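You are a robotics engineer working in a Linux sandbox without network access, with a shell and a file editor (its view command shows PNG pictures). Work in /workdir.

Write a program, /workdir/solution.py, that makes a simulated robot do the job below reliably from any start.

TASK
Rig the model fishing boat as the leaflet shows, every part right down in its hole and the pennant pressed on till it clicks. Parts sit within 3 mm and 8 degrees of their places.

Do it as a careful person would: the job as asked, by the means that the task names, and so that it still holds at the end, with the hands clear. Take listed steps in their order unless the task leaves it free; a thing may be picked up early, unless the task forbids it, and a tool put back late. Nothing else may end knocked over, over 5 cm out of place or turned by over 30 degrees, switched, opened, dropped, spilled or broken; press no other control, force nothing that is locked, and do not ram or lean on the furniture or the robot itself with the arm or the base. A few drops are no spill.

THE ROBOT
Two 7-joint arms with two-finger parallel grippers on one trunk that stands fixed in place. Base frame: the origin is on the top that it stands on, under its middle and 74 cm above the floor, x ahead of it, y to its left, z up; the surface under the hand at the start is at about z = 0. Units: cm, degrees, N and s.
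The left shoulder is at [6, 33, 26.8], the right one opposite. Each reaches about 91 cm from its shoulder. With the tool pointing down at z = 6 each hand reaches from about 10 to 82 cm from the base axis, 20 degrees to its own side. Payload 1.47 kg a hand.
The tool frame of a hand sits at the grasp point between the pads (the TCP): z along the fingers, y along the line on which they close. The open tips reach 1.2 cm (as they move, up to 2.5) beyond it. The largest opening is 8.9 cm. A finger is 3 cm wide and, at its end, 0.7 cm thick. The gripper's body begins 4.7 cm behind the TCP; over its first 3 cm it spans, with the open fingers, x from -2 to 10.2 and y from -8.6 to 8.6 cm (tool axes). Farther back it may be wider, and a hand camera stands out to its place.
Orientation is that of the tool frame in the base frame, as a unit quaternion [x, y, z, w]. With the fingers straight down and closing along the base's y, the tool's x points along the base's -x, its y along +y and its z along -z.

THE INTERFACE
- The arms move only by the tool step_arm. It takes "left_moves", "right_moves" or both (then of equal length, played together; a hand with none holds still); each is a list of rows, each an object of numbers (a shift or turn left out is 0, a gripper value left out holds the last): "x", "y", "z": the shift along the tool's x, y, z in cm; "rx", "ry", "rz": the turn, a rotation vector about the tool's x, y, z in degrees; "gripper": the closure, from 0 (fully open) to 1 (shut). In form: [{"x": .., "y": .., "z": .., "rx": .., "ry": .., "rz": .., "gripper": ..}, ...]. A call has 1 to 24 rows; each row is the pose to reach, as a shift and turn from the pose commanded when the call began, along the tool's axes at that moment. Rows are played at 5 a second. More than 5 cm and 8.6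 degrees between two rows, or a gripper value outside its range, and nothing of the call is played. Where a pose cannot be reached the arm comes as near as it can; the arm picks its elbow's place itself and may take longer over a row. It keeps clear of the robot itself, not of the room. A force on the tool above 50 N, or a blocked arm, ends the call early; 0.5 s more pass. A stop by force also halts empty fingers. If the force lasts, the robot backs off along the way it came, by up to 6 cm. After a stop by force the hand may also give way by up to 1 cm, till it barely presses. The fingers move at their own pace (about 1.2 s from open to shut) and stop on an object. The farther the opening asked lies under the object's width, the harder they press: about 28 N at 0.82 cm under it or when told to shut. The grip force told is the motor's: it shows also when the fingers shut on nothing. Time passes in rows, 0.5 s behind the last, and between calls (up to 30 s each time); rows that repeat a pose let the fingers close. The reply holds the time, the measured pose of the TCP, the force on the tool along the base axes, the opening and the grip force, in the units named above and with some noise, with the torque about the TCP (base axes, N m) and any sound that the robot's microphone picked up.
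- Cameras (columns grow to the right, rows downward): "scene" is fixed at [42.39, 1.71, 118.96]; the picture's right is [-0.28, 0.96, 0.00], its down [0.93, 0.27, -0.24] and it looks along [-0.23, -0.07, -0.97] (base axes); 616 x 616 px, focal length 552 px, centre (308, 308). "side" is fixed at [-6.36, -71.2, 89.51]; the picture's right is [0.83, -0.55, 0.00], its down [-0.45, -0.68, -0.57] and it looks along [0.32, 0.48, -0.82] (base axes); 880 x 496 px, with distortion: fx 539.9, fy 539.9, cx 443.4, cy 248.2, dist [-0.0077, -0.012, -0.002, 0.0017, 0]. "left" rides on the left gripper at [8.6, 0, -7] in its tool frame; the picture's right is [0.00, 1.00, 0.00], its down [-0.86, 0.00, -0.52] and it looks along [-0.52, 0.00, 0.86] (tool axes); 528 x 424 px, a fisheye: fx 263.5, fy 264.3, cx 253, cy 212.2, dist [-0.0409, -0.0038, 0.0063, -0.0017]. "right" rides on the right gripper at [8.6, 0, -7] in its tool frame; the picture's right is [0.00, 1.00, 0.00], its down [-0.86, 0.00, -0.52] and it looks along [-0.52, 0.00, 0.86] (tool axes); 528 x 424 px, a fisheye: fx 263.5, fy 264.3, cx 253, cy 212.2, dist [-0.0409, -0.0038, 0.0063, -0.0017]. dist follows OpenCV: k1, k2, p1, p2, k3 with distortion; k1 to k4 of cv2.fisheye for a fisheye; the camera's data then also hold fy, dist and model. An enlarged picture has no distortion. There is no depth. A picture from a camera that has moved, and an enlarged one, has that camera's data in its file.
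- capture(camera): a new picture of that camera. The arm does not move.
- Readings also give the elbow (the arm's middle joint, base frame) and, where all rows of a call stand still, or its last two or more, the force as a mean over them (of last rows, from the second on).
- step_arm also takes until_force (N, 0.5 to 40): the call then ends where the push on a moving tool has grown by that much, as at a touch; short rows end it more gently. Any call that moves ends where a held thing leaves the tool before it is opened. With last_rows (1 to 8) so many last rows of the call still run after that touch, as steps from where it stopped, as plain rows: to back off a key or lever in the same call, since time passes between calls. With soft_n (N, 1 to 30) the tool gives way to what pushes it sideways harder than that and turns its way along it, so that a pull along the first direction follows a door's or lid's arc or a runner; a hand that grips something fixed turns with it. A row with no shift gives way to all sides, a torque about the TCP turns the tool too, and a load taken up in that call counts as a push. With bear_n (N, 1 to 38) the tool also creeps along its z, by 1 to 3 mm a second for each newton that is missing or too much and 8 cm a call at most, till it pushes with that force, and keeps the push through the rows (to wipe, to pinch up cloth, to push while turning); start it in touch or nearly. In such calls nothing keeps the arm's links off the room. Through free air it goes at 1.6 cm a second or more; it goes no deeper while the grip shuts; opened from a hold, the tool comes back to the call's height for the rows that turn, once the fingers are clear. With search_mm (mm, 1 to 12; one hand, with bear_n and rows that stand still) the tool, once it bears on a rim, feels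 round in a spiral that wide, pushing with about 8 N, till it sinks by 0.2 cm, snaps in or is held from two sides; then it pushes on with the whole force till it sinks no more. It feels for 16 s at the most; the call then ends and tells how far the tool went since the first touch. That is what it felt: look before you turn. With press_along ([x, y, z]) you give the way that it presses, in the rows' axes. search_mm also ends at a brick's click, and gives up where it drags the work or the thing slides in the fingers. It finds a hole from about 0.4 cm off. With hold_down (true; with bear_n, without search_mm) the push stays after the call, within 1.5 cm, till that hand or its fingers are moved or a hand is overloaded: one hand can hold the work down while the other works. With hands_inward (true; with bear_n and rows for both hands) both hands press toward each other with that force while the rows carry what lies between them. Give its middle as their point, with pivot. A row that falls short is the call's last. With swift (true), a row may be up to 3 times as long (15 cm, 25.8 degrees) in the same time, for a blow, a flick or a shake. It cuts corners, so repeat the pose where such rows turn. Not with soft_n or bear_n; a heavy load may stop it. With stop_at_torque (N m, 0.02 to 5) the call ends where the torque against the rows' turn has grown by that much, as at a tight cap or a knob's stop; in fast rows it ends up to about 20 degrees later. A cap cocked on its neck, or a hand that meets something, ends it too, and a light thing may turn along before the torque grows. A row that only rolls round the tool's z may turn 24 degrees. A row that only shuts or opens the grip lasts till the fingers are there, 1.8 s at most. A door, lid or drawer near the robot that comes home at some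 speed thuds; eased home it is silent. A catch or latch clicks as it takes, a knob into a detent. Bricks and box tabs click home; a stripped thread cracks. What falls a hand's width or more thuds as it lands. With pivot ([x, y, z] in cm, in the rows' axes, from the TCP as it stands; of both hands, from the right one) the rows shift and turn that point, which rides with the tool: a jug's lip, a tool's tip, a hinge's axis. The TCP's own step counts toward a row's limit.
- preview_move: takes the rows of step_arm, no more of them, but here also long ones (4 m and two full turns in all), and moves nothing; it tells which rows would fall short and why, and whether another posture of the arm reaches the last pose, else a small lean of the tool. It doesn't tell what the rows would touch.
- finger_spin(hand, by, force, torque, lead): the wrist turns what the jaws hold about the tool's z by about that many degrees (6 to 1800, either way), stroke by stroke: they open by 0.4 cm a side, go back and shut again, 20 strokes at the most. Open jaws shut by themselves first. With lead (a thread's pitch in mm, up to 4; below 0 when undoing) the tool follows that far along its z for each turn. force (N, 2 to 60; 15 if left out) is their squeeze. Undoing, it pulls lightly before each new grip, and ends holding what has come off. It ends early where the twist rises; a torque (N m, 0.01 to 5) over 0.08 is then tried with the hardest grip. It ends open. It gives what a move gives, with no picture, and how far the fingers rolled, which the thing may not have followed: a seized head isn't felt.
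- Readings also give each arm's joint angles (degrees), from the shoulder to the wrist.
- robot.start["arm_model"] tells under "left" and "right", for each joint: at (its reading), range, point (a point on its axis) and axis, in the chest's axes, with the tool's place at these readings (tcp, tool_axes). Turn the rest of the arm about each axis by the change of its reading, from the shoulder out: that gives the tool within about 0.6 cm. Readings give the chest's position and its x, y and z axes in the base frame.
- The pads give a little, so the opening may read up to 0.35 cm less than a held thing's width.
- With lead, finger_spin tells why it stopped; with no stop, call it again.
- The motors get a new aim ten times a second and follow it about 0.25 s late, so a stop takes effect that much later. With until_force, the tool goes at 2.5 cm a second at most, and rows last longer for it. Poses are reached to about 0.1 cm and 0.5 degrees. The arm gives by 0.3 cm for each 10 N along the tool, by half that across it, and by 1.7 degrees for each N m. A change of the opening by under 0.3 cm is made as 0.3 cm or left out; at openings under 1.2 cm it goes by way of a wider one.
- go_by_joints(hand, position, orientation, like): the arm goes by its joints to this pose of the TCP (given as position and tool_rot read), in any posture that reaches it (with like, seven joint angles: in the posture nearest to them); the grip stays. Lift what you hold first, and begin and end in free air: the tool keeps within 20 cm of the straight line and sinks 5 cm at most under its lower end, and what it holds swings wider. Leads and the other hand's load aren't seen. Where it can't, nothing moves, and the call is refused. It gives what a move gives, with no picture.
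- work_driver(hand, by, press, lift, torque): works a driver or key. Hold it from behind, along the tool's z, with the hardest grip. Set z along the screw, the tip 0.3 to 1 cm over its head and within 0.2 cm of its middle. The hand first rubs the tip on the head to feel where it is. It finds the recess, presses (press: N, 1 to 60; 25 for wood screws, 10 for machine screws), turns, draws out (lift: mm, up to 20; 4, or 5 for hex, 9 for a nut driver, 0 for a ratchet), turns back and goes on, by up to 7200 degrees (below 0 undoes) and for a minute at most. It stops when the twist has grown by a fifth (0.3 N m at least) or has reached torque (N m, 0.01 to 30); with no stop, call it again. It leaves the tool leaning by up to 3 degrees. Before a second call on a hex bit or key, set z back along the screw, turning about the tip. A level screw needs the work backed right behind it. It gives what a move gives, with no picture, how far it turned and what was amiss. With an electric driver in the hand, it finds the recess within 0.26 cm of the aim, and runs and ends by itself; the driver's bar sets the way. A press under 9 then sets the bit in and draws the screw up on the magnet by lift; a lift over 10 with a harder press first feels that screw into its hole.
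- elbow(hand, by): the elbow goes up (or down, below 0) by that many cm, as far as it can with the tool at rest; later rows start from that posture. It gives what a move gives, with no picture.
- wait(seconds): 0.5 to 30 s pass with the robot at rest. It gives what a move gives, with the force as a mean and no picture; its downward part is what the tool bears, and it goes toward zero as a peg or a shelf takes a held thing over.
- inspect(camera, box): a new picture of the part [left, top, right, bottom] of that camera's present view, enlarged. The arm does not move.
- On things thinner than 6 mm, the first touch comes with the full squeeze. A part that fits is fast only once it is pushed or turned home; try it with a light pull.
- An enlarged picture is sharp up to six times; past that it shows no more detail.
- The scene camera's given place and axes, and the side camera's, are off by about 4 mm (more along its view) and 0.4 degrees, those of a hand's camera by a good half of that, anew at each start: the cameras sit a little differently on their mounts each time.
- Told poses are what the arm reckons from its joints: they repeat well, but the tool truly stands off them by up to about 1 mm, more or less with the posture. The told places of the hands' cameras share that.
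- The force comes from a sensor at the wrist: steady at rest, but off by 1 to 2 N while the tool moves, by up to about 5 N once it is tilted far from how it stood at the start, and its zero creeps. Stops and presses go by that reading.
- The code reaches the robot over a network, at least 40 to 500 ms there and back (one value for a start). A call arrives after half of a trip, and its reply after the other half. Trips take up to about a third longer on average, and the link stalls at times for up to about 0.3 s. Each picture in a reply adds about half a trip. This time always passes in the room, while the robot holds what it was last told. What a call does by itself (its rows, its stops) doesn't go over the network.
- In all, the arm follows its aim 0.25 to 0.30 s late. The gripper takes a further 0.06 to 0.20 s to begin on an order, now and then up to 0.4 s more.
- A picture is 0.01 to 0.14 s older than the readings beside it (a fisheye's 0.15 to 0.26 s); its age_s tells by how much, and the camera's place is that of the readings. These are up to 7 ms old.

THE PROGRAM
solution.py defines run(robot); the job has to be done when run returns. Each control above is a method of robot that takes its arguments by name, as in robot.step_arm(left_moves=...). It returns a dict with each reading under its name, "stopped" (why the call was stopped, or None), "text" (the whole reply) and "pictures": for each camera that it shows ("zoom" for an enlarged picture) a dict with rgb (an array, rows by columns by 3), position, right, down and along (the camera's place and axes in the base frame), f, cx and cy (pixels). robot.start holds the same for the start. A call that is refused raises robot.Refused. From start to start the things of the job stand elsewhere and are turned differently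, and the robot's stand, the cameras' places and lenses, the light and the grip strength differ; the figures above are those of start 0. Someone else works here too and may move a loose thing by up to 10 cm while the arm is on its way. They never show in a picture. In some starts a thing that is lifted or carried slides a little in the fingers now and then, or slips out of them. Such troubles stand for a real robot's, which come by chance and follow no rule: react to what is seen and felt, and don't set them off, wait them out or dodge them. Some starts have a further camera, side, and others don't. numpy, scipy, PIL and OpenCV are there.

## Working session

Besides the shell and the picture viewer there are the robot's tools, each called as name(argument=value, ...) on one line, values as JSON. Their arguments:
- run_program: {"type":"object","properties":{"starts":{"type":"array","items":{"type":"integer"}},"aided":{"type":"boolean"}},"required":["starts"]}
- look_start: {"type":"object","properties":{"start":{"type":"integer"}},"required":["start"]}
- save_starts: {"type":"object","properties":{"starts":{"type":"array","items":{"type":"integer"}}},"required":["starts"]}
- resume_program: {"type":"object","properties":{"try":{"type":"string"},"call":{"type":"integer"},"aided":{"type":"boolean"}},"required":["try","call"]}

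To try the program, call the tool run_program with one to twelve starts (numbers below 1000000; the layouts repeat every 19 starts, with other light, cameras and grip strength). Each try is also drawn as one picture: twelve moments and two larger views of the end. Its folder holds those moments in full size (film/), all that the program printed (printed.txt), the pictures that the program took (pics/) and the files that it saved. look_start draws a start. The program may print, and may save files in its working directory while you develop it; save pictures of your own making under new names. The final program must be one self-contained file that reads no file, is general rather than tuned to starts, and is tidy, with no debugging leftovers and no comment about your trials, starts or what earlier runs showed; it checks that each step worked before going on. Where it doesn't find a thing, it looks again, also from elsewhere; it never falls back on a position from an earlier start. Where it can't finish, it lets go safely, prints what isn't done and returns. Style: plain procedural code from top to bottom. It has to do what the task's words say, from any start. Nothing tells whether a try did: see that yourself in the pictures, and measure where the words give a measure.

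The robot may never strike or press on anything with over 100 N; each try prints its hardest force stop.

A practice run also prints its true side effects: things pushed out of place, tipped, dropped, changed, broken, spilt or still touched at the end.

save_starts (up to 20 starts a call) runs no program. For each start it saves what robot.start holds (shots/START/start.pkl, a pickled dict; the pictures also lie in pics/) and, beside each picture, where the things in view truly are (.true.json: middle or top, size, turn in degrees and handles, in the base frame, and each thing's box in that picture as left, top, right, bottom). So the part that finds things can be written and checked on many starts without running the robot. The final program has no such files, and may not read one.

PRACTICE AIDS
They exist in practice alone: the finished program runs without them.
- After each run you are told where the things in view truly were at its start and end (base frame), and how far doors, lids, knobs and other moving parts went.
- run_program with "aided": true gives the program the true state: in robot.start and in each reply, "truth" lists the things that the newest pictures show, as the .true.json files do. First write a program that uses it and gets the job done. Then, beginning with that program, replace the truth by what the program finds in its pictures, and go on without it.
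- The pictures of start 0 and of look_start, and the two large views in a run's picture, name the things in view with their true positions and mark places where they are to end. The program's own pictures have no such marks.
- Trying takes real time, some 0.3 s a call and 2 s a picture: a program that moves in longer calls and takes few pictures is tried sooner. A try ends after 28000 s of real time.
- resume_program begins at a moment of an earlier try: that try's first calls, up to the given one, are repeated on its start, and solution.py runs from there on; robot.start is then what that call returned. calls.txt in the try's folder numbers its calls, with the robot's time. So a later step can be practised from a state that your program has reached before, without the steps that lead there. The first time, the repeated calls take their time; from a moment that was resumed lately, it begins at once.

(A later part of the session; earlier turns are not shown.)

```bash
cd /workdir && ls && cat src/a_geometry.py src/b_models.py
```

```text
dev.py
lg.py
mon.py
pics
runs
shots
solution.py
src
start0
sv.py
t.py
tr.py
two.sh
v
x
import functools

import numpy as np
import cv2
from scipy import ndimage
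from scipy.sparse.csgraph import dijkstra
from scipy.spatial import ConvexHull, cKDTree
from scipy.spatial.transform import Rotation

# ---------------------------------------------------------------- poses (4 x 4, cm)

EX, EY, EZ = np.eye(3)


def pose(point=(0, 0, 0), axes=np.eye(3)):
    T = np.eye(4)
    T[:3, :3] = axes
    T[:3, 3] = point
    return T


def turn(axis, degrees):
    return cv2.Rodrigues(np.asarray(axis, float) * np.radians(degrees))[0]


def turn_vector(axes):
    return Rotation.from_matrix(axes).as_rotvec(degrees=True)


def turn_angle(axes):
    return np.degrees(np.arccos(np.clip((np.trace(axes[:3, :3]) - 1) / 2, -1, 1)))


def inverse(T):
    return pose(-T[:3, 3] @ T[:3, :3], T[:3, :3].T)


def apply(T, points):
    return np.asarray(points) @ T[:3, :3].T + T[:3, 3]


def shifted(T, shift):
    return pose(T[:3, 3] + shift, T[:3, :3])


def twist(change):
    """The pose for a shift (cm) and a rotation vector (radians)."""
    return pose(change[:3], cv2.Rodrigues(np.array(change[3:], float))[0])


def unit(v):
    return v / (np.linalg.norm(v, axis=-1, keepdims=True) + 1e-12)


def heading(T):
    return np.degrees(np.arctan2(T[1, 0], T[0, 0]))


def blend(A, B, share):
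    """The pose at that share of the straight way from A to B."""
    return pose(A[:3, 3] + (B[:3, 3] - A[:3, 3]) * share,
                A[:3, :3] @ turn(turn_vector(A[:3, :3].T @ B[:3, :3]), share))


# ---------------------------------------------------------------- shapes made of convex solids


def span(size):
    return (-size / 2, size / 2) if np.isscalar(size) else size


def box(x, y, z, bevel=0.0):
    """Corners of a box; each side is a length about zero or a (low, high) pair."""
    corners = np.array([(a, b, c) for a in span(x) for b in span(y) for c in span(z)], float)
    if not bevel:
        return corners
    inward = np.sign(corners.mean(0) - corners) * bevel
    return np.vstack([corners + inward * (1 - axis) for axis in np.eye(3)])


def lathe(profile, at=(0, 0, 0), axes=np.eye(3), sides=20):
    """Corners of a round solid from (radius, height) pairs."""
    angles = np.arange(sides) * 2 * np.pi / sides
    rings = [(r * np.cos(a), r * np.sin(a), z) for r, z in profile for a in angles]
    return apply(pose(at, axes), rings)


def rod(start, end, radius, sides=12):
    along = unit(np.subtract(end, start))
    across = unit(np.cross(along, EY if abs(along[1]) < 0.9 else EX))
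    axes = np.array([across, np.cross(along, across), along]).T
    length = np.linalg.norm(np.subtract(end, start))
    return lathe([(radius, 0), (radius, length)], start, axes, sides)


def plate(outline, thickness):
    """Corners of a flat solid from its outline in x and z."""
    return np.array([(x, y, z) for x, z in outline for y in span(thickness)], float)


def peg(x, y, length, at=(0, 0, 0)):
    """A square peg with a tapered end; a negative length points down."""
    shaft = box(x, y, (0, length - 0.2 * np.sign(length)))
    return np.vstack([shaft, box(x - 0.2, y - 0.2, (length, length))[::2]]) + at


def thin(points, spacing):
    """One of the points from each cell of a grid."""
    cells = np.round(points / spacing) @ (1, 1e3, 1e6)
    return points[np.unique(cells, return_index=True)[1]]


def shape(*solids):
    """Join (colour, corners) pairs into one shape with its edges, faces and surface dots."""
    corners, planes, first_plane, ends, normals, owner, facets = [], [], [], [], [], [], []
    for number, (_, points) in enumerate(solids):
        skin = ConvexHull(points)
        faces = skin.equations
        for i, (triangle, neighbours) in enumerate(zip(skin.simplices, skin.neighbors)):
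            facets.append((points[triangle], faces[i, :3], number))
            for k, j in enumerate(neighbours):
                if i < j and faces[i, :3] @ faces[j, :3] < 0.99999:
                    ends.append(np.delete(triangle, k) + len(corners))
                    normals.append((faces[i, :3], faces[j, :3]))
                    owner.append(number)
        first_plane.append(len(planes))
        planes.extend(np.unique(np.round(faces, 5), axis=0))
        corners.extend(points)
    corners, planes = np.array(corners), np.array(planes)
    triangles, facing, source = map(np.array, zip(*facets))
    sides = triangles[:, 1:] - triangles[:, :1]
    areas = np.linalg.norm(np.cross(sides[:, 0], sides[:, 1]), axis=1) / 2
    chance = np.random.default_rng(0)
    count = int(np.clip(areas.sum() * 40, 2000, 15000))
    drawn = chance.choice(len(areas), count, p=areas / areas.sum())
    dots = np.einsum("nk,nkj->nj", chance.dirichlet((1, 1, 1), count), triangles[drawn])
    beyond = (dots + facing[drawn] * 0.002) @ planes[:, :3].T + planes[:, 3]
    outside = np.maximum.reduceat(beyond, first_plane, axis=1).min(1) > 0
    dots, drawn = dots[outside], drawn[outside]
    middle = (corners.min(0) + corners.max(0)) / 2
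    return dict(solids=solids, corners=corners, planes=planes, first_plane=first_plane,
                ends=np.array(ends), normals=np.array(normals), owner=np.array(owner),
                colours=np.array([colour for colour, _ in solids]),
                dots=dots, dot_normals=facing[drawn], dot_owner=source[drawn],
                area=areas.sum() * outside.mean(), middle=middle,
                radius=np.linalg.norm(corners - middle, axis=1).max(),
                crust=thin(np.vstack([corners, dots]), 0.25 if areas.sum() < 400 else 0.5))


def ray_hits(body, eye, targets):
    """For each ray and solid: the share of the way to the target at which it enters, or inf."""
    planes = body["planes"]
    slope = (targets - eye) @ planes[:, :3].T + 1e-12
    share = -(planes[:, :3] @ eye + planes[:, 3]) / slope
    enter = np.maximum.reduceat(np.where(slope < 0, share, 0), body["first_plane"], axis=1)
    leave = np.minimum.reduceat(np.where(slope > 0, share, np.inf), body["first_plane"], axis=1)
    return np.where(enter < leave, enter, np.inf)


# ---------------------------------------------------------------- the kit and what stands around it
# A part's origin lies on the axis of its peg or socket, level with the face it sits on; x is forward.


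def spot(x, y, size):
    """The dark mouth of a round (diameter) or square (two sides) hole."""
    if np.isscalar(size):
        return "dark", lathe([(size / 2, -0.01), (size / 2, 0.008)], (x, y, 0), sides=16)
    return "dark", box(*size, (-0.01, 0.008)) + (x, y, 0)


def round_peg(radius, length):
    return lathe([(radius, 0), (radius, 0.2 - length), (radius - 0.1, -length)])


def collar(radius, height):
    return lathe([(radius, 0), (radius, height - 0.06), (radius - 0.06, height)])


def deck_plan(inset, low, high):
    """Corners of a slab with the outline of the deck, drawn in by the inset."""
    half = (3.38, 4.1, 4.69, 5.14, 5.46, 5.64, 5.68, 5.57, 5.2, 4.53, 3.53, 2.14, 0.44)
    along = np.linspace(-16.5, 16.5, 13)
    half = half - inset * np.hypot(1, np.gradient(half, along))
    along[0] += inset * 0.9 - 0.15
    return np.array([(x, side * y, z) for x, y in zip(along, half) for side in (-1, 1) for z in (low, high)])


def gaff_rig(colour, tack, clew, throat, peak, boom, spar):
    """Boom, gaff and cloth of a four-cornered sail."""
    return (("brown", rod((0, 0, tack), (boom, 0, clew[1]), spar)),
            ("brown", rod((0, 0, throat), (peak[0], 0, peak[1]), spar - 0.035)),
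            (colour, plate([(0, tack), clew, peak, (0, throat)], 0.2)))


def finger_layer(half, base, tip, rounding, inner, outer):
    side = [(half, base), (half, tip - rounding), (half - 0.3 * rounding, tip - 0.3 * rounding),
            (half - rounding, tip)]
    return "black", plate(side + [(-x, z) for x, z in side], (inner, outer))


HOLES = {"rudder": (0.72, 0.72), "mizzen": (0.82, 0.82), "deckhouse": (1.62, 2.42), "hatch": (2.82, 3.22),
         "mainsail": (1.02, 1.02), "windlass": (0.72, 2.02), "jib": (2.02, 0.82), "cask": 0.82, "pole": 0.62}

# In the leaflet's order: what each part goes on, and where.
SEATS = {
    "rudder": ("hull", pose((-15.3, 0, 0))),
    "tiller": ("rudder", pose((-2.1, 0, 1.2))),
    "deckhouse": ("hull", pose((-7.1, 0, 0))),
    "hatch": ("hull", pose((-1.7, 0, 0))),
    "cask": ("hull", pose((-3.9, -3.9, 0))),
    "windlass": ("hull", pose((7.9, 0, 0))),
    "mizzen": ("hull", pose((-10.9, 0, 0))),
    "mainsail": ("hull", pose((3.5, 0, 0))),
    "jib": ("hull", pose((12.1, 0, 0))),
    "pole 1": ("hull", pose((3.5, -3.8, 0))),
    "pole 2": ("hull", pose((3.5, 3.8, 0))),
    "pennant": ("mainsail", pose((0, 0, 18.3)))}

# The slot that each part has in its rack.
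SLOTS = {
    "rudder": ("sail_rack", pose((6.55, -8, 4.6))),
    "mizzen": ("sail_rack", pose((7, -2.5, 0), turn(EY, -2))),
    "mainsail": ("sail_rack", pose((7, 8.5, 0), turn(EY, -2))),
    "jib": ("sail_rack", pose((-0.8, 3, 0))),
    "pole 1": ("sail_rack", pose((-6, -8, 0))),
    "pole 2": ("sail_rack", pose((-6, -2.5, 0))),
    "tiller": ("fittings_rack", pose((-5.5, -7, 0))),
    "pennant": ("fittings_rack", pose((5, -7, 0))),
    "deckhouse": ("fittings_rack", pose((-3.9, 7.5, 0))),
    "hatch": ("fittings_rack", pose((4, 7.5, 0))),
    "windlass": ("fittings_rack", pose((-3.9, 0, 0))),
    "cask": ("fittings_rack", pose((4, 0, 0)))}
FITTINGS = ("deckhouse", "hatch", "windlass", "cask")

SHAPES = {
    "hull": shape(("any", deck_plan(0.1, -8, -0.3)), ("white", deck_plan(0, -0.2, 0)),
                  ("wood", deck_plan(0.35, -0.1, 0.004)),
                  *[spot(*T[:2, 3], HOLES[name.split()[0]]) for name, (on, T) in SEATS.items() if on == "hull"]),
    "sail_rack": shape(("wood", box(19, 21, (-2.4, 0), 0.06))),
    "fittings_rack": shape(("wood", box(14, 21, (-2.4, 0), 0.06)),
                           *[spot(*SLOTS[name][1][:2, 3], HOLES[name]) for name in FITTINGS]),
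    "rudder": shape(("white", box((-2.8, 0.6), 1.2, (0, 1.2), 0.07)), ("white", peg(0.8, 0.8, 1.7, (-2.1, 0, 1))),
                    ("red", peg(0.7, 0.7, -1.4)), ("red", box((-2.8, -1.5), 0.58, (-6.6, 0.1))),
                    ("red", plate([(-2.8, -1.2), (-4.57, -4), (-4.57, -6.6), (-1.5, -6.6), (-1.5, -1.2)], 0.58))),
    "tiller": shape(*[("dark", box(1.8, side, (0, 1.3))) for side in ((0.41, 0.9), (-0.9, -0.41))],
                    *[("dark", box(side, 1.8, (0, 1.3))) for side in ((0.41, 0.9), (-0.9, -0.41))],
                    ("black", box(0.82, 0.82, (1.28, 1.304))), ("dark", box((0.5, 5), 0.6, (0, 1.1), 0.13))),
    "deckhouse": shape(("red", box(3.6, 4, (2.2, 2.6), 0.09)), ("white", box(3.2, 3.6, (0, 2.3), 0.05)),
                       ("white", peg(1.6, 2.4, -1.2)),
                       *[("black", rod((x, -1.82, 1.3), (x, 1.82, 1.3), 0.3)) for x in (-0.7, 0.7)]),
    "hatch": shape(("green", box(3.6, 4, (0, 1.37), 0.07)), ("green", peg(2.8, 3.2, -1)),
                   *[("wood", box(x, 4.05, (1.35, 1.41))) for x in ((0.85, 1.25), (-1.25, -0.85))]),
    "cask": shape(("brown", lathe([(0.8, 0), (0.89, 0.7), (0.93, 1.2), (0.89, 1.7), (0.8, 2.4)])),
                  ("brown", round_peg(0.4, 1.2)),
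                  *[("black", lathe([(0.945, z - 0.09), (0.945, z + 0.09)])) for z in (0.55, 1.85)]),
    "windlass": shape(("black", box(1.4, 3.6, (0, 0.4), 0.04)), ("black", peg(0.7, 2, -1.2)),
                      *[("black", box(1.2, y, (0.2, 1.9), 0.06)) for y in ((1.25, 1.55), (-1.55, -1.25))],
                      *[("yellow", lathe([(0.48, 0), (0.6, y)], (0, 0, 1.15), turn(EX, 90), 12))
                        for y in (1.25, -1.25)]),
    "mizzen": shape(("white", collar(0.75, 0.5)), ("brown", lathe([(0.385, 0.1), (0.315, 13.5)])),
                    ("brown", peg(0.8, 0.8, -1.8)), *gaff_rig("yellow", 4.4, (-7.5, 4.8), 9, (-4.6, 12.2), -7.8, 0.2)),
    "mainsail": shape(("white", collar(0.85, 0.5)), ("brown", lathe([(0.485, 0.1), (0.415, 18.3)])),
                      ("brown", peg(1, 1, -1.8)), ("brown", lathe([(0.25, 18), (0.25, 19.3), (0.15, 19.5)])),
                      *gaff_rig("red", 4.6, (-12.2, 5), 12.3, (-7.55, 16.6), -12.5, 0.24)),
    "jib": shape(("brown", box(3, 1.4, (0, 1.3), 0.06)), ("brown", peg(2, 0.8, -1.8)),
                 ("brown", rod((0, 0, 0.68), (8.2, 0, 1.05), 0.29)),
                 ("white", plate([(-3.56, 3.32), (-6.21, 14.42), (7.62, 1.15)], 0.2))),
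    "pole": shape(("wood", collar(0.54, 0.4)), ("wood", lathe([(0.4, 0.1), (0.34, 14)])),
                  ("white", lathe([(0.335, 14), (0.285, 16.5)])), ("wood", round_peg(0.3, 1.8))),
    "pennant": shape(("yellow", lathe([(0.645, 0), (0.645, 1.55), (0.3, 1.95)])),
                     ("blue", plate([(-3.6, 1), (-0.5, 0.28), (-0.5, 1.72)], 0.16))),
    "bottle": shape(("juice", lathe([(2.6, 0), (2.6, 9.8), (2.3, 11.3), (1.5, 13)])),
                    ("any", lathe([(1.5, 13), (1.5, 16.5)]))),
    "leaflet": shape(("white", plate([(0, 0.6), (13.9, 26.5), (14.1, 26.4), (0.2, 0.5)], 42)),
                     ("any", plate([(0.4, 0), (14.1, 26), (19.3, 0)], 41.6))),
    "clutter": shape(("any", box((-12, 45), (-16, -6), (0, 17))), ("any", box((-12, 45), (-80, -16), (0, 25))),
                     ("any", box((27, 45), (-16, -6), (0, 27)))),
    "foot": shape(("any", lathe([(6.4, 0), (6.4, 1.5)])), ("any", lathe([(4.8, 0), (4.8, 20)]))),
    "post": shape(("any", lathe([(4.8, 0), (4.8, 12)])), ("any", box((-11, 6), 6, (9, 12)))),
    "finger": shape(finger_layer(1.46, -3.65, -0.04, 0.26, 0, 0.19), finger_layer(1.6, -4, 0, 0.26, 0.19, 0.69),
                    finger_layer(0.79, -4.3, -0.78, 0.47, 0.69, 1.39), ("any", box(3.4, (0.1, 4.4), (-9, -3.4)))),
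    "palm": shape(("any", np.vstack([box(4, 10, (-5, -4.7)), box(7.6, 10, (-15, -9))])))}

# Where the pads may take a part: the point between them, the headings of the line on which
# they close, the part's width there, and how much less that grip is liked.
ACROSS, LENGTHWISE, ANY_WAY = (90, 270), (0, 180), range(0, 360, 30)
GRIPS = {
    "rudder": [((-0.9, 0, 0.95), ACROSS, 1.2, 0), ((-1.1, 0, 0.9), LENGTHWISE, 3.4, 1)],
    "tiller": [((0, 0, 0.95), ACROSS, 1.8, 0)] + [((2.05, y, 0.7), LENGTHWISE, 5.9, 2) for y in (-0.35, 0.35)],
    "deckhouse": [((0, 0, 2.4), LENGTHWISE, 3.6, 0), ((0, 0, 2.4), ACROSS, 4, 0)],
    "hatch": [((0, 0, 0.95), LENGTHWISE, 3.6, 0), ((0, 0, 0.95), ACROSS, 4.05, 0)],
    "cask": [((0, 0, 1.4), ANY_WAY, 1.89, 0)],
    "windlass": [((0, 0, 1.7), ACROSS, 3.1, 0), ((0, 0, 1.7), LENGTHWISE, 1.2, 1)],
    "mizzen": [((0, 0, 10), ACROSS, 0.7, 0), ((0, 0, 12.6), ANY_WAY, 0.67, 0.4)],
    "mainsail": [((0, 0, 15.8), ACROSS, 0.88, 0), ((0, 0, 17), ANY_WAY, 0.87, 0.3)],
    "jib": [((0, 0, 0.95), ACROSS, 1.4, 0), ((0, 0, 6.6), ACROSS, 0.2, 0)]
    + [((0, y, 0.7), LENGTHWISE, 3, 2) for y in (-0.62, 0.62)],
    "pole": [((0, 0, 12.8), ANY_WAY, 0.72, 0), ((0, 0, 14.8), ANY_WAY, 0.7, 0.3)],
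    "pennant": [((0, 0, 1.3), ACROSS, 1.29, 0), ((0, 0, 1.3), (60, 120, 240, 300), 1.29, 0.5)]
    + [((-1.48, y, 1), LENGTHWISE, 4.25, 2) for y in (-0.2, 0.2)]}

# How far each part goes in from the first touch.
STROKES = {"rudder": 1.4, "tiller": 1.5, "deckhouse": 1.2, "hatch": 1.0, "cask": 1.2, "windlass": 1.2,
           "mizzen": 1.8, "mainsail": 1.8, "jib": 1.8, "pole": 1.8, "pennant": 1.2}

TOPS = ("hull", "fittings_rack", "sail_rack")
ROUND = ("cask", "pole", "bottle")
REVERSIBLE = ("deckhouse", "hatch", "windlass")


def kind(name):
    return name.split()[0]


def same_turns(name, every=30):
    """The turns about its own axis under which a thing looks and fits the same."""
    every = every if kind(name) in ROUND else 180 if name in REVERSIBLE else 360
    return [pose(axes=turn(EZ, angle)) for angle in range(0, 360, every)]


@functools.cache
def rest_poses(name):
    """The ways in which a thing can rest on a level top at z = 0, with its middle over the origin."""
    body = SHAPES[kind(name)]
    downs = [-EZ]
    if name in SEATS:
        centre = body["dots"].mean(0)
        faces = ConvexHull(body["corners"]).equations
        heights = -(faces[:, :3] @ centre + faces[:, 3])
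        downs = []
        for down in faces[np.argsort(heights), :3]:
            nudged = down + 0.07 * unit(np.cross(down, lathe([(1, 0.4), (1, -0.4)], sides=6)))
            met = faces[np.argmax(nudged @ faces[:, :3].T / heights, axis=1), :3]
            twins = np.array([T[:3, :3] @ down for T in same_turns(name, 6)])
            if (met @ twins.T).max(1).min() > 0.99 and all((twins @ known).max() < 0.97 for known in downs):
                downs.append(down)
    poses = []
    for down in downs:
        if kind(name) in ROUND:
            down = np.array([0, np.hypot(*down[:2]), down[2]])
        axes = turn(unit(np.cross(down + 1e-9, -EZ)), np.degrees(np.arccos(np.clip(-down[2], -1, 1))))
        x, y, _ = axes @ body["middle"]
        poses.append(pose((-x, -y, (body["corners"] @ down).max()), axes))
    return poses
```

```bash
cd /workdir && cat src/c_arms.py src/d_motion.py
```

```text
# ---------------------------------------------------------------- the arms and the room they need

HANDS = ("left", "right")
OTHER = {"left": "right", "right": "left"}
MIRROR = {"left": np.array([1.0, -1, 1]), "right": np.ones(3)}
WIDEST = 8.87
CAMERA = pose((8.6, 0, -7), turn(EY, -31.15) @ turn(EZ, 90))

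# The right arm stretched upright, from its shoulder; the left one is its mirror image.
JOINTS = np.array([(0, 0, 0), (0, 0, 0), (0, 0, 0), (5.25, 0, 29.3),
                   (-2.5, 0, 63.55), (-2.5, 0, 63.55), (-10.1, 0, 88.23)])
LOWEST = np.array([-163, -104, -163, 40, -163, -83, -160])
HIGHEST = np.array([163, 106, 163, 174, 163, 166, 160])
PARKED = np.array([-150.0, -8, 80, 84, 0, 90, 0])
# Balls that cover the links: link, x, y, z, radius.
LINK_BALLS = np.array([
    (1, 0, 7, 0, 5.8), (1, 0, 8, 6, 5), (1, 0, 7, 11, 5.5), (1, 0, 1, 11, 5.5), (1, 0, 0, 17, 4.8),
    (2, 1, 0, 23, 4.8), (2, 5.25, 3, 29.3, 5.3), (2, 5.25, -2, 29.3, 5),
    (3, 5.25, -7, 29.3, 5.3), (3, 1, -8, 33, 4.5), (3, -2.5, -6.5, 37, 5), (3, -2.5, 0, 38, 5),
    (3, -2.5, 0, 43, 4.6), (4, -2.5, 0, 48, 4.6), (4, -2.5, -4, 53, 4), (4, -2.5, -6, 58, 3.8),
    (4, -2.5, -4.5, 63.5, 4.6), (5, -2.5, 1.5, 63.5, 4.8), (5, -9.5, 0, 59.5, 4.3),
    (5, -10.1, 0, 65, 4.3)])
UPPER_ARM, FOREARM, WRIST, HAND = slice(0, 5), slice(5, 15), slice(15, None), slice(21, None)
FOOT_BALLS = np.array([(0, 0, -25, 6.3), (0, 0, -19, 5), (0, 0, -13, 5), (0, 0, -7, 5), (0, 0, 0, 5.7)])
POST_BALLS = np.array([(0, 0, 3, 5.5), (0, 0, 9, 5.5), (4, 0, 10, 3), (-7, 0, 10, 5), (-9.5, 1, 79, 8)]
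                      + [(0.5 - 0.207 * z, 0, z, 3) for z in range(14, 76, 3)])

now = {}       # the robot, its newest reply, and what is known about each hand
places = {}    # the pose of each thing that has been found and is not in a hand


def tip_reach(width):
    """How far the finger tips stand beyond the TCP at that opening."""
    return np.sqrt(5.5 ** 2 - (width / 2 - 0.89) ** 2) - 2.9


def both_sides(balls):
    return np.vstack([balls, np.multiply(balls, (1, -1, 1, 1))])


def rough_hand(width):
    """A few large balls that cover the gripper, in the tool frame."""
    y, z = width / 2, tip_reach(width)
    body = [(0, 0, -18, 4.8), (0, 0, -12.5, 4.5), (9.2, 0, -8.4, 2.2), (6, 0, -10.8, 2.4)]
    side = [(0, y + 0.4, z - 1.4, 1.9), (0, y + 0.9, z - 4, 2), (0, 3.2 + 0.35 * width, z - 7, 2.5),
            (0, 2.2, -7.6, 3.3)]
    return np.vstack([body, both_sides(side)])


def fine_hand(width):
    """Many small balls that follow the fingers closely and the rest of the gripper with room to spare."""
    y, z = width / 2, tip_reach(width)
    side = [(x, y + 0.33, z - 0.33 - 0.7 * i, 0.33) for x in np.linspace(-1.27, 1.27, 5) for i in range(6)]
    side += [(x, y + 0.8, z - 1.35 - 0.9 * i, 0.58) for x in (-0.3, 0.3) for i in range(4)]
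    for x in (-0.9, 0.9):
        side += [(x, y + 1.2, z - 4.7, 1.15), (x, y + 2.7, z - 6.1, 1.6)]
        side += [(x, across, -6.1, 1.7) for across in (0.7, 2.2, 3.7)]
    side += [(0, 3.8 + 0.35 * width, z - 7.2, 2.3), (0, 2.2, -9, 3.6)]
    body = [(0, 0, -18, 5.4), (0, 0, -15, 5), (0, 0, -12, 4.9),
            (9.3, 0, -8.3, 2.5), (7.3, 0, -10, 2.4), (5.2, 0, -11.3, 2.4)]
    return np.vstack([body, both_sides(side)])


def carried(balls, T):
    return np.column_stack([apply(T, balls[:, :3]), balls[:, 3]])


def hinge(degrees, joint):
    """Rotation matrices for angles of a joint; the even joints turn about z, the odd ones about y."""
    c, s = np.cos(np.radians(degrees)), np.sin(np.radians(degrees))
    i, j, k = (2, 0, 1) if joint % 2 else (0, 1, 2)
    axes = np.zeros((len(c), 3, 3))
    axes[:, i, i], axes[:, j, j], axes[:, j, i], axes[:, i, j], axes[:, k, k] = c, c, s, -s, 1
    return axes


def link_frames(hand, postures):
    """Axes (mirrored for the left arm) and joint points of all links in each posture."""
    postures = np.atleast_2d(postures)
    axes, points = np.empty((len(postures), 7, 3, 3)), np.empty((len(postures), 7, 3))
    frame, point = np.diag(MIRROR[hand]), now[hand]["shoulder"]
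    for joint in range(7):
        point = point + frame @ (JOINTS[joint] - JOINTS[max(joint - 1, 0)])
        frame = frame @ hinge(postures[:, joint], joint)
        axes[:, joint], points[:, joint] = frame, point
    return axes, points


def tool_at(hand, posture):
    axes, points = link_frames(hand, posture)
    return pose(points[0, 6], axes[0, 6] * MIRROR[hand] * (-1, -1, 1))


def postures_for(hand, T):
    """A spread of the postures within the joints' range that put the tool at T."""
    roll = np.tile(np.arange(-160.0, 161, 5), 2)
    flange = MIRROR[hand][:, None] * T[:3, :3] * MIRROR[hand] * (-1, -1, 1)
    last = flange @ hinge(-roll, 6)
    wrist = MIRROR[hand] * (T[:3, 3] - now[hand]["shoulder"]) - last @ (JOINTS[6] - JOINTS[5])
    upper, fore = JOINTS[3], JOINTS[4] - JOINTS[3]
    bend = ((wrist ** 2).sum(1) - upper @ upper - fore @ fore) / (2 * np.sqrt((upper @ upper) * (fore @ fore)))
    elbow = np.degrees(np.arccos(bend.clip(-1, 1)) + np.arccos(unit(upper) @ unit(fore)))
    before = -fore - upper @ hinge(elbow, 3)
    after = -np.einsum("nji,nj->ni", last, wrist)
    sine = -after[:, 1] / before[:, 0]
    swing = np.arcsin(sine.clip(-1, 1))
    swing[len(roll) // 2:] = np.pi - swing[len(roll) // 2:]
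    nod = np.arctan2(before[:, 0] * np.cos(swing), before[:, 2]) - np.arctan2(after[:, 0], after[:, 2])
    outer = np.column_stack([elbow, np.degrees(swing), np.degrees(nod), roll])
    ball = last @ (hinge(outer[:, 0], 3) @ hinge(outer[:, 1], 4) @ hinge(outer[:, 2], 5)).transpose(0, 2, 1)
    inner = np.degrees([np.arctan2(ball[:, 1, 2], ball[:, 0, 2]), np.arccos(ball[:, 2, 2].clip(-1, 1)),
                        np.arctan2(ball[:, 2, 1], -ball[:, 2, 0])]).T
    found = np.hstack([inner, outer])[(abs(bend) < 1) & (abs(sine) < 1)]
    found = np.vstack([found, found * (1, -1, 1, 1, 1, 1, 1) + (180, 0, 180, 0, 0, 0, 0)])
    found = (found + 180) % 360 - 180
    return found[in_range(found)]


def in_range(postures):
    return ((postures >= LOWEST) & (postures <= HIGHEST)).all(-1)


def strain(postures):
    """How awkward postures are: twisted, or near the end of a joint's range."""
    share = (2 * postures - LOWEST - HIGHEST) / (HIGHEST - LOWEST)
    return 0.6 * (share ** 10).sum(-1) + share ** 2 @ (0.5, 0.1, 0.9, 0, 0.9, 0.1, 0.1)


def follow(hand, posture, poses):
    """The postures through which the arm follows the poses with the least motion, or None."""
    way = []
    for T in poses:
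        for _ in range(8):
            axes, points = (value[0] for value in link_frames(hand, posture))
            tool = axes[6] * MIRROR[hand] * (-1, -1, 1)
            error = np.r_[(T[:3, 3] - points[6]) / 30, cv2.Rodrigues(T[:3, :3] @ tool.T)[0].ravel()]
            if error @ error < 1e-5:
                break
            spins = np.array([axes[j, :, 1] if j % 2 else axes[j, :, 2] for j in range(7)]) * MIRROR[hand][1]
            rates = np.vstack([np.cross(spins, points[6] - points).T / 30, spins.T])
            posture = posture + np.degrees(rates.T @ np.linalg.solve(rates @ rates.T + 1e-4 * np.eye(6), error))
        if error @ error >= 1e-5 or not in_range(posture):
            return None
        way.append(posture)
    return np.array(way)


def arm_balls(hand, postures, tool_balls):
    """Centres (posture, ball, xyz) and radii of the balls of the links and of the tool."""
    axes, points = link_frames(hand, postures)
    link = np.r_[LINK_BALLS[:, 0].astype(int), np.full(len(tool_balls), 6)]
    local = np.vstack([LINK_BALLS[:, 1:4] - JOINTS[link[:len(LINK_BALLS)]],
                       tool_balls[:, :3] * MIRROR[hand] * (-1, -1, 1)])
    centres = np.einsum("nbij,bj->nbi", axes[:, link], local) + points[:, link]
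    return centres, np.r_[LINK_BALLS[:, 4], tool_balls[:, 3]]


def ball_gaps(centres, radii, other_centres, other_radii):
    """For each posture, the least gap between two sets of balls."""
    squares = ((centres ** 2).sum(-1)[..., None] + (other_centres ** 2).sum(-1)[..., None, :]
               - 2 * centres @ np.swapaxes(other_centres, -1, -2))
    return (np.sqrt(abs(squares)) - radii[:, None] - other_radii).min((-1, -2))


def robot_gaps(hand, centres, radii, other_arm):
    """For each posture, the least gap to the post, to the other arm and within the arm itself."""
    feet = {side: FOOT_BALLS + np.r_[now[side]["shoulder"], 0] for side in HANDS}
    fixed = np.vstack([POST_BALLS, feet[OTHER[hand]], other_arm])
    return np.min([ball_gaps(centres, radii, fixed[:, :3], fixed[:, 3]),
                   ball_gaps(centres[:, WRIST], radii[WRIST], feet[hand][:, :3], feet[hand][:, 3]),
                   ball_gaps(centres[:, WRIST], radii[WRIST], centres[:, UPPER_ARM], radii[UPPER_ARM]),
                   ball_gaps(centres[:, HAND], radii[HAND], centres[:, FOREARM], radii[FOREARM])], axis=0)


def room_gaps(room, centres, radii, enough=5.0):
    """For each set of balls, the least gap (up to enough) to the things and the table."""
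    gaps = centres[..., 2] - radii - room["floor"]
    for group in (radii < 1, radii >= 1):
        if group.any():
            far = room["tree"].query(centres[..., group, :], distance_upper_bound=radii[group].max() + enough)[0]
            gaps[..., group] = np.minimum(gaps[..., group], far - radii[group])
    return np.minimum(gaps.min(-1), enough)


def free_gaps(hand, postures, tool_balls, room, other_arm, enough=5.0):
    """For each posture, the least gap of the whole arm to anything."""
    centres, radii = arm_balls(hand, postures, tool_balls)
    moving = slice(FOREARM.start, None)
    return np.minimum(room_gaps(room, centres[:, moving], radii[moving], enough),
                      robot_gaps(hand, centres, radii, other_arm))


def find_way(hand, first, last, tool_balls, room, other_arm):
    """Postures from first to last between which the joints may turn evenly, or None."""
    chance = np.random.default_rng(len(now["refusals"]))
    ends = free_gaps(hand, [first, last], tool_balls, room, other_arm) - 0.3
    for count, margin in ((0, 3), (150, 3), (400, 2), (800, 1.2)):
        share, raised = chance.random((2, count, 1))
        nodes = first + (last - first) * (1.4 * share - 0.2).clip(0, 1)
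        nodes[:, [1, 3]] += ((-25, 75) - nodes[:, [1, 3]]) * raised ** 2
        nodes += chance.normal(size=(count, 7)) * chance.random((count, 1)) * (10 + count / 15)
        nodes = np.vstack([first, last, nodes[in_range(nodes)]])
        keep = free_gaps(hand, nodes, tool_balls, room, other_arm) > margin + 1
        keep[:2] = True
        nodes = nodes[keep][:200]
        lengths = np.linalg.norm((nodes[:, None] - nodes) * (1, 1.5, 1, 1.2, 0.6, 0.6, 0.25), axis=2) + 10
        for _ in range(1 + count):
            before = dijkstra(lengths, indices=1, return_predecessors=True)[1]
            if before[0] < 0:
                break
            route = [0]
            while route[-1] != 1:
                route.append(before[route[-1]])
            for a, b in zip(route, route[1:]):
                steps = np.linspace(nodes[a], nodes[b], int(abs(nodes[a] - nodes[b]).max() / 2) + 2)
                eased = [gap + 0.1 * abs(steps - end).max(1) for gap, end in zip(ends, (first, last))]
                needed = np.minimum(np.min(eased, axis=0), margin)
                if (free_gaps(hand, steps, tool_balls, room, other_arm, margin) < needed).any():
                    lengths[a, b] = lengths[b, a] = 0
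                    break
            else:
                return nodes[route]
    return None


# ---------------------------------------------------------------- moving

TALLEST = 27.0    # the arms stay above this height until they have seen what stands on the table


class Trouble(Exception):
    """A step did not work."""


def note_readings(reply):
    for hand in HANDS:
        axes = Rotation.from_quat(reply[hand + "_tool_rot"]).as_matrix()
        now[hand].update(tool=pose(reply[hand + "_position"], axes),
                         posture=np.array(reply[hand + "_joint angles"]),
                         width=float(np.clip(reply[hand + "_grip_width"], 0, WIDEST)),
                         force=np.array(reply[hand + "_wrist_force"]))
    return reply


def begin(robot):
    places.clear()
    now.clear()
    now.update(robot=robot, refusals=[], floor=TALLEST, seated=[])
    for hand in HANDS:
        shoulder = np.add(robot.start["chest position"], robot.start["arm_model"][hand]["point"][0])
        now[hand] = dict(shoulder=shoulder, camera=CAMERA, holds=None, hold=None)
    note_readings(robot.start)


def step(hand, rows, **options):
    return note_readings(now["robot"].step_arm(**{hand + "_moves": rows}, **options))


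def move(hand, goal, stride=2.5, **options):
    """Move the tool straight to the goal, by at most a stride in each row."""
    way = inverse(now[hand]["tool"]) @ goal
    count = int(np.clip(np.ceil(max(np.linalg.norm(way[:3, 3]) / stride, turn_angle(way) / 6)), 1, 24))
    change = np.r_[way[:3, 3], turn_vector(way[:3, :3])]
    keys = ("x", "y", "z", "rx", "ry", "rz")
    return step(hand, [dict(zip(keys, (change * (i + 1) / count).tolist())) for i in range(count)], **options)


def set_opening(hand, width):
    return step(hand, [{"gripper": float(np.clip(1 - width / WIDEST, 0, 1))}] * 2)


def room_without(*names):
    """What the arms must keep off: the table and all things but those named."""
    crusts = [apply(T, SHAPES[kind(name)]["crust"]) for name, T in places.items() if name not in names]
    return dict(tree=cKDTree(np.vstack(crusts + [POST_BALLS[:1, :3]]), balanced_tree=False), floor=now["floor"])


def load_balls(name, hold):
    """Balls that cover a part at that pose in the hand."""
    centres = thin(SHAPES[kind(name)]["crust"], 1.6)
    return np.column_stack([apply(hold, centres), np.full(len(centres), 0.8)])


def tool_balls(hand):
    arm = now[hand]
    balls = rough_hand(arm["width"])
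    return np.vstack([balls, load_balls(arm["holds"], arm["hold"])]) if arm["holds"] else balls


def standing_arm(hand, posture=None):
    """The balls of an arm that stands still, where it is or in the posture given."""
    centres, radii = arm_balls(hand, now[hand]["posture"] if posture is None else posture, tool_balls(hand))
    return np.column_stack([centres[0], radii])


def swing(hand, first, last):
    """Turn the joints evenly, in pieces that keep the tool near a straight line."""
    middle = (first + last) / 2
    a, b, c = (tool_at(hand, posture) for posture in (first, middle, last))
    if np.linalg.norm(b[:3, 3] - (a[:3, 3] + c[:3, 3]) / 2) > 12 or b[2, 3] < min(a[2, 3], c[2, 3]) - 2.5:
        swing(hand, first, middle)
        swing(hand, middle, last)
        return
    reply = note_readings(now["robot"].go_by_joints(
        hand=hand, position=c[:3, 3].tolist(), orientation=Rotation.from_matrix(c[:3, :3]).as_quat().tolist(),
        like=last.tolist()))
    if reply["stopped"]:
        raise Trouble(f"the {hand} arm was stopped: {reply['stopped']}")


def travel(hand, posture):
    """Take the arm to that posture by a free way."""
    room = room_without()
    for _ in range(4):
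        if abs(now[hand]["posture"] - posture).max() < 0.5:
            return
        way = find_way(hand, now[hand]["posture"], posture, tool_balls(hand), room, standing_arm(OTHER[hand]))
        if way is None:
            break
        try:
            for first, last in zip(way, way[1:]):
                swing(hand, first, last)
            return
        except now["robot"].Refused as refusal:
            now["refusals"].append(refusal)
    raise Trouble(f"the {hand} arm finds no way")


def park(hand):
    if abs(now[hand]["posture"] - PARKED).max() > 10:
        travel(hand, PARKED)


def go(hand, posture):
    """Clear the other arm away and take this one to the posture."""
    park(OTHER[hand])
    travel(hand, posture)
```

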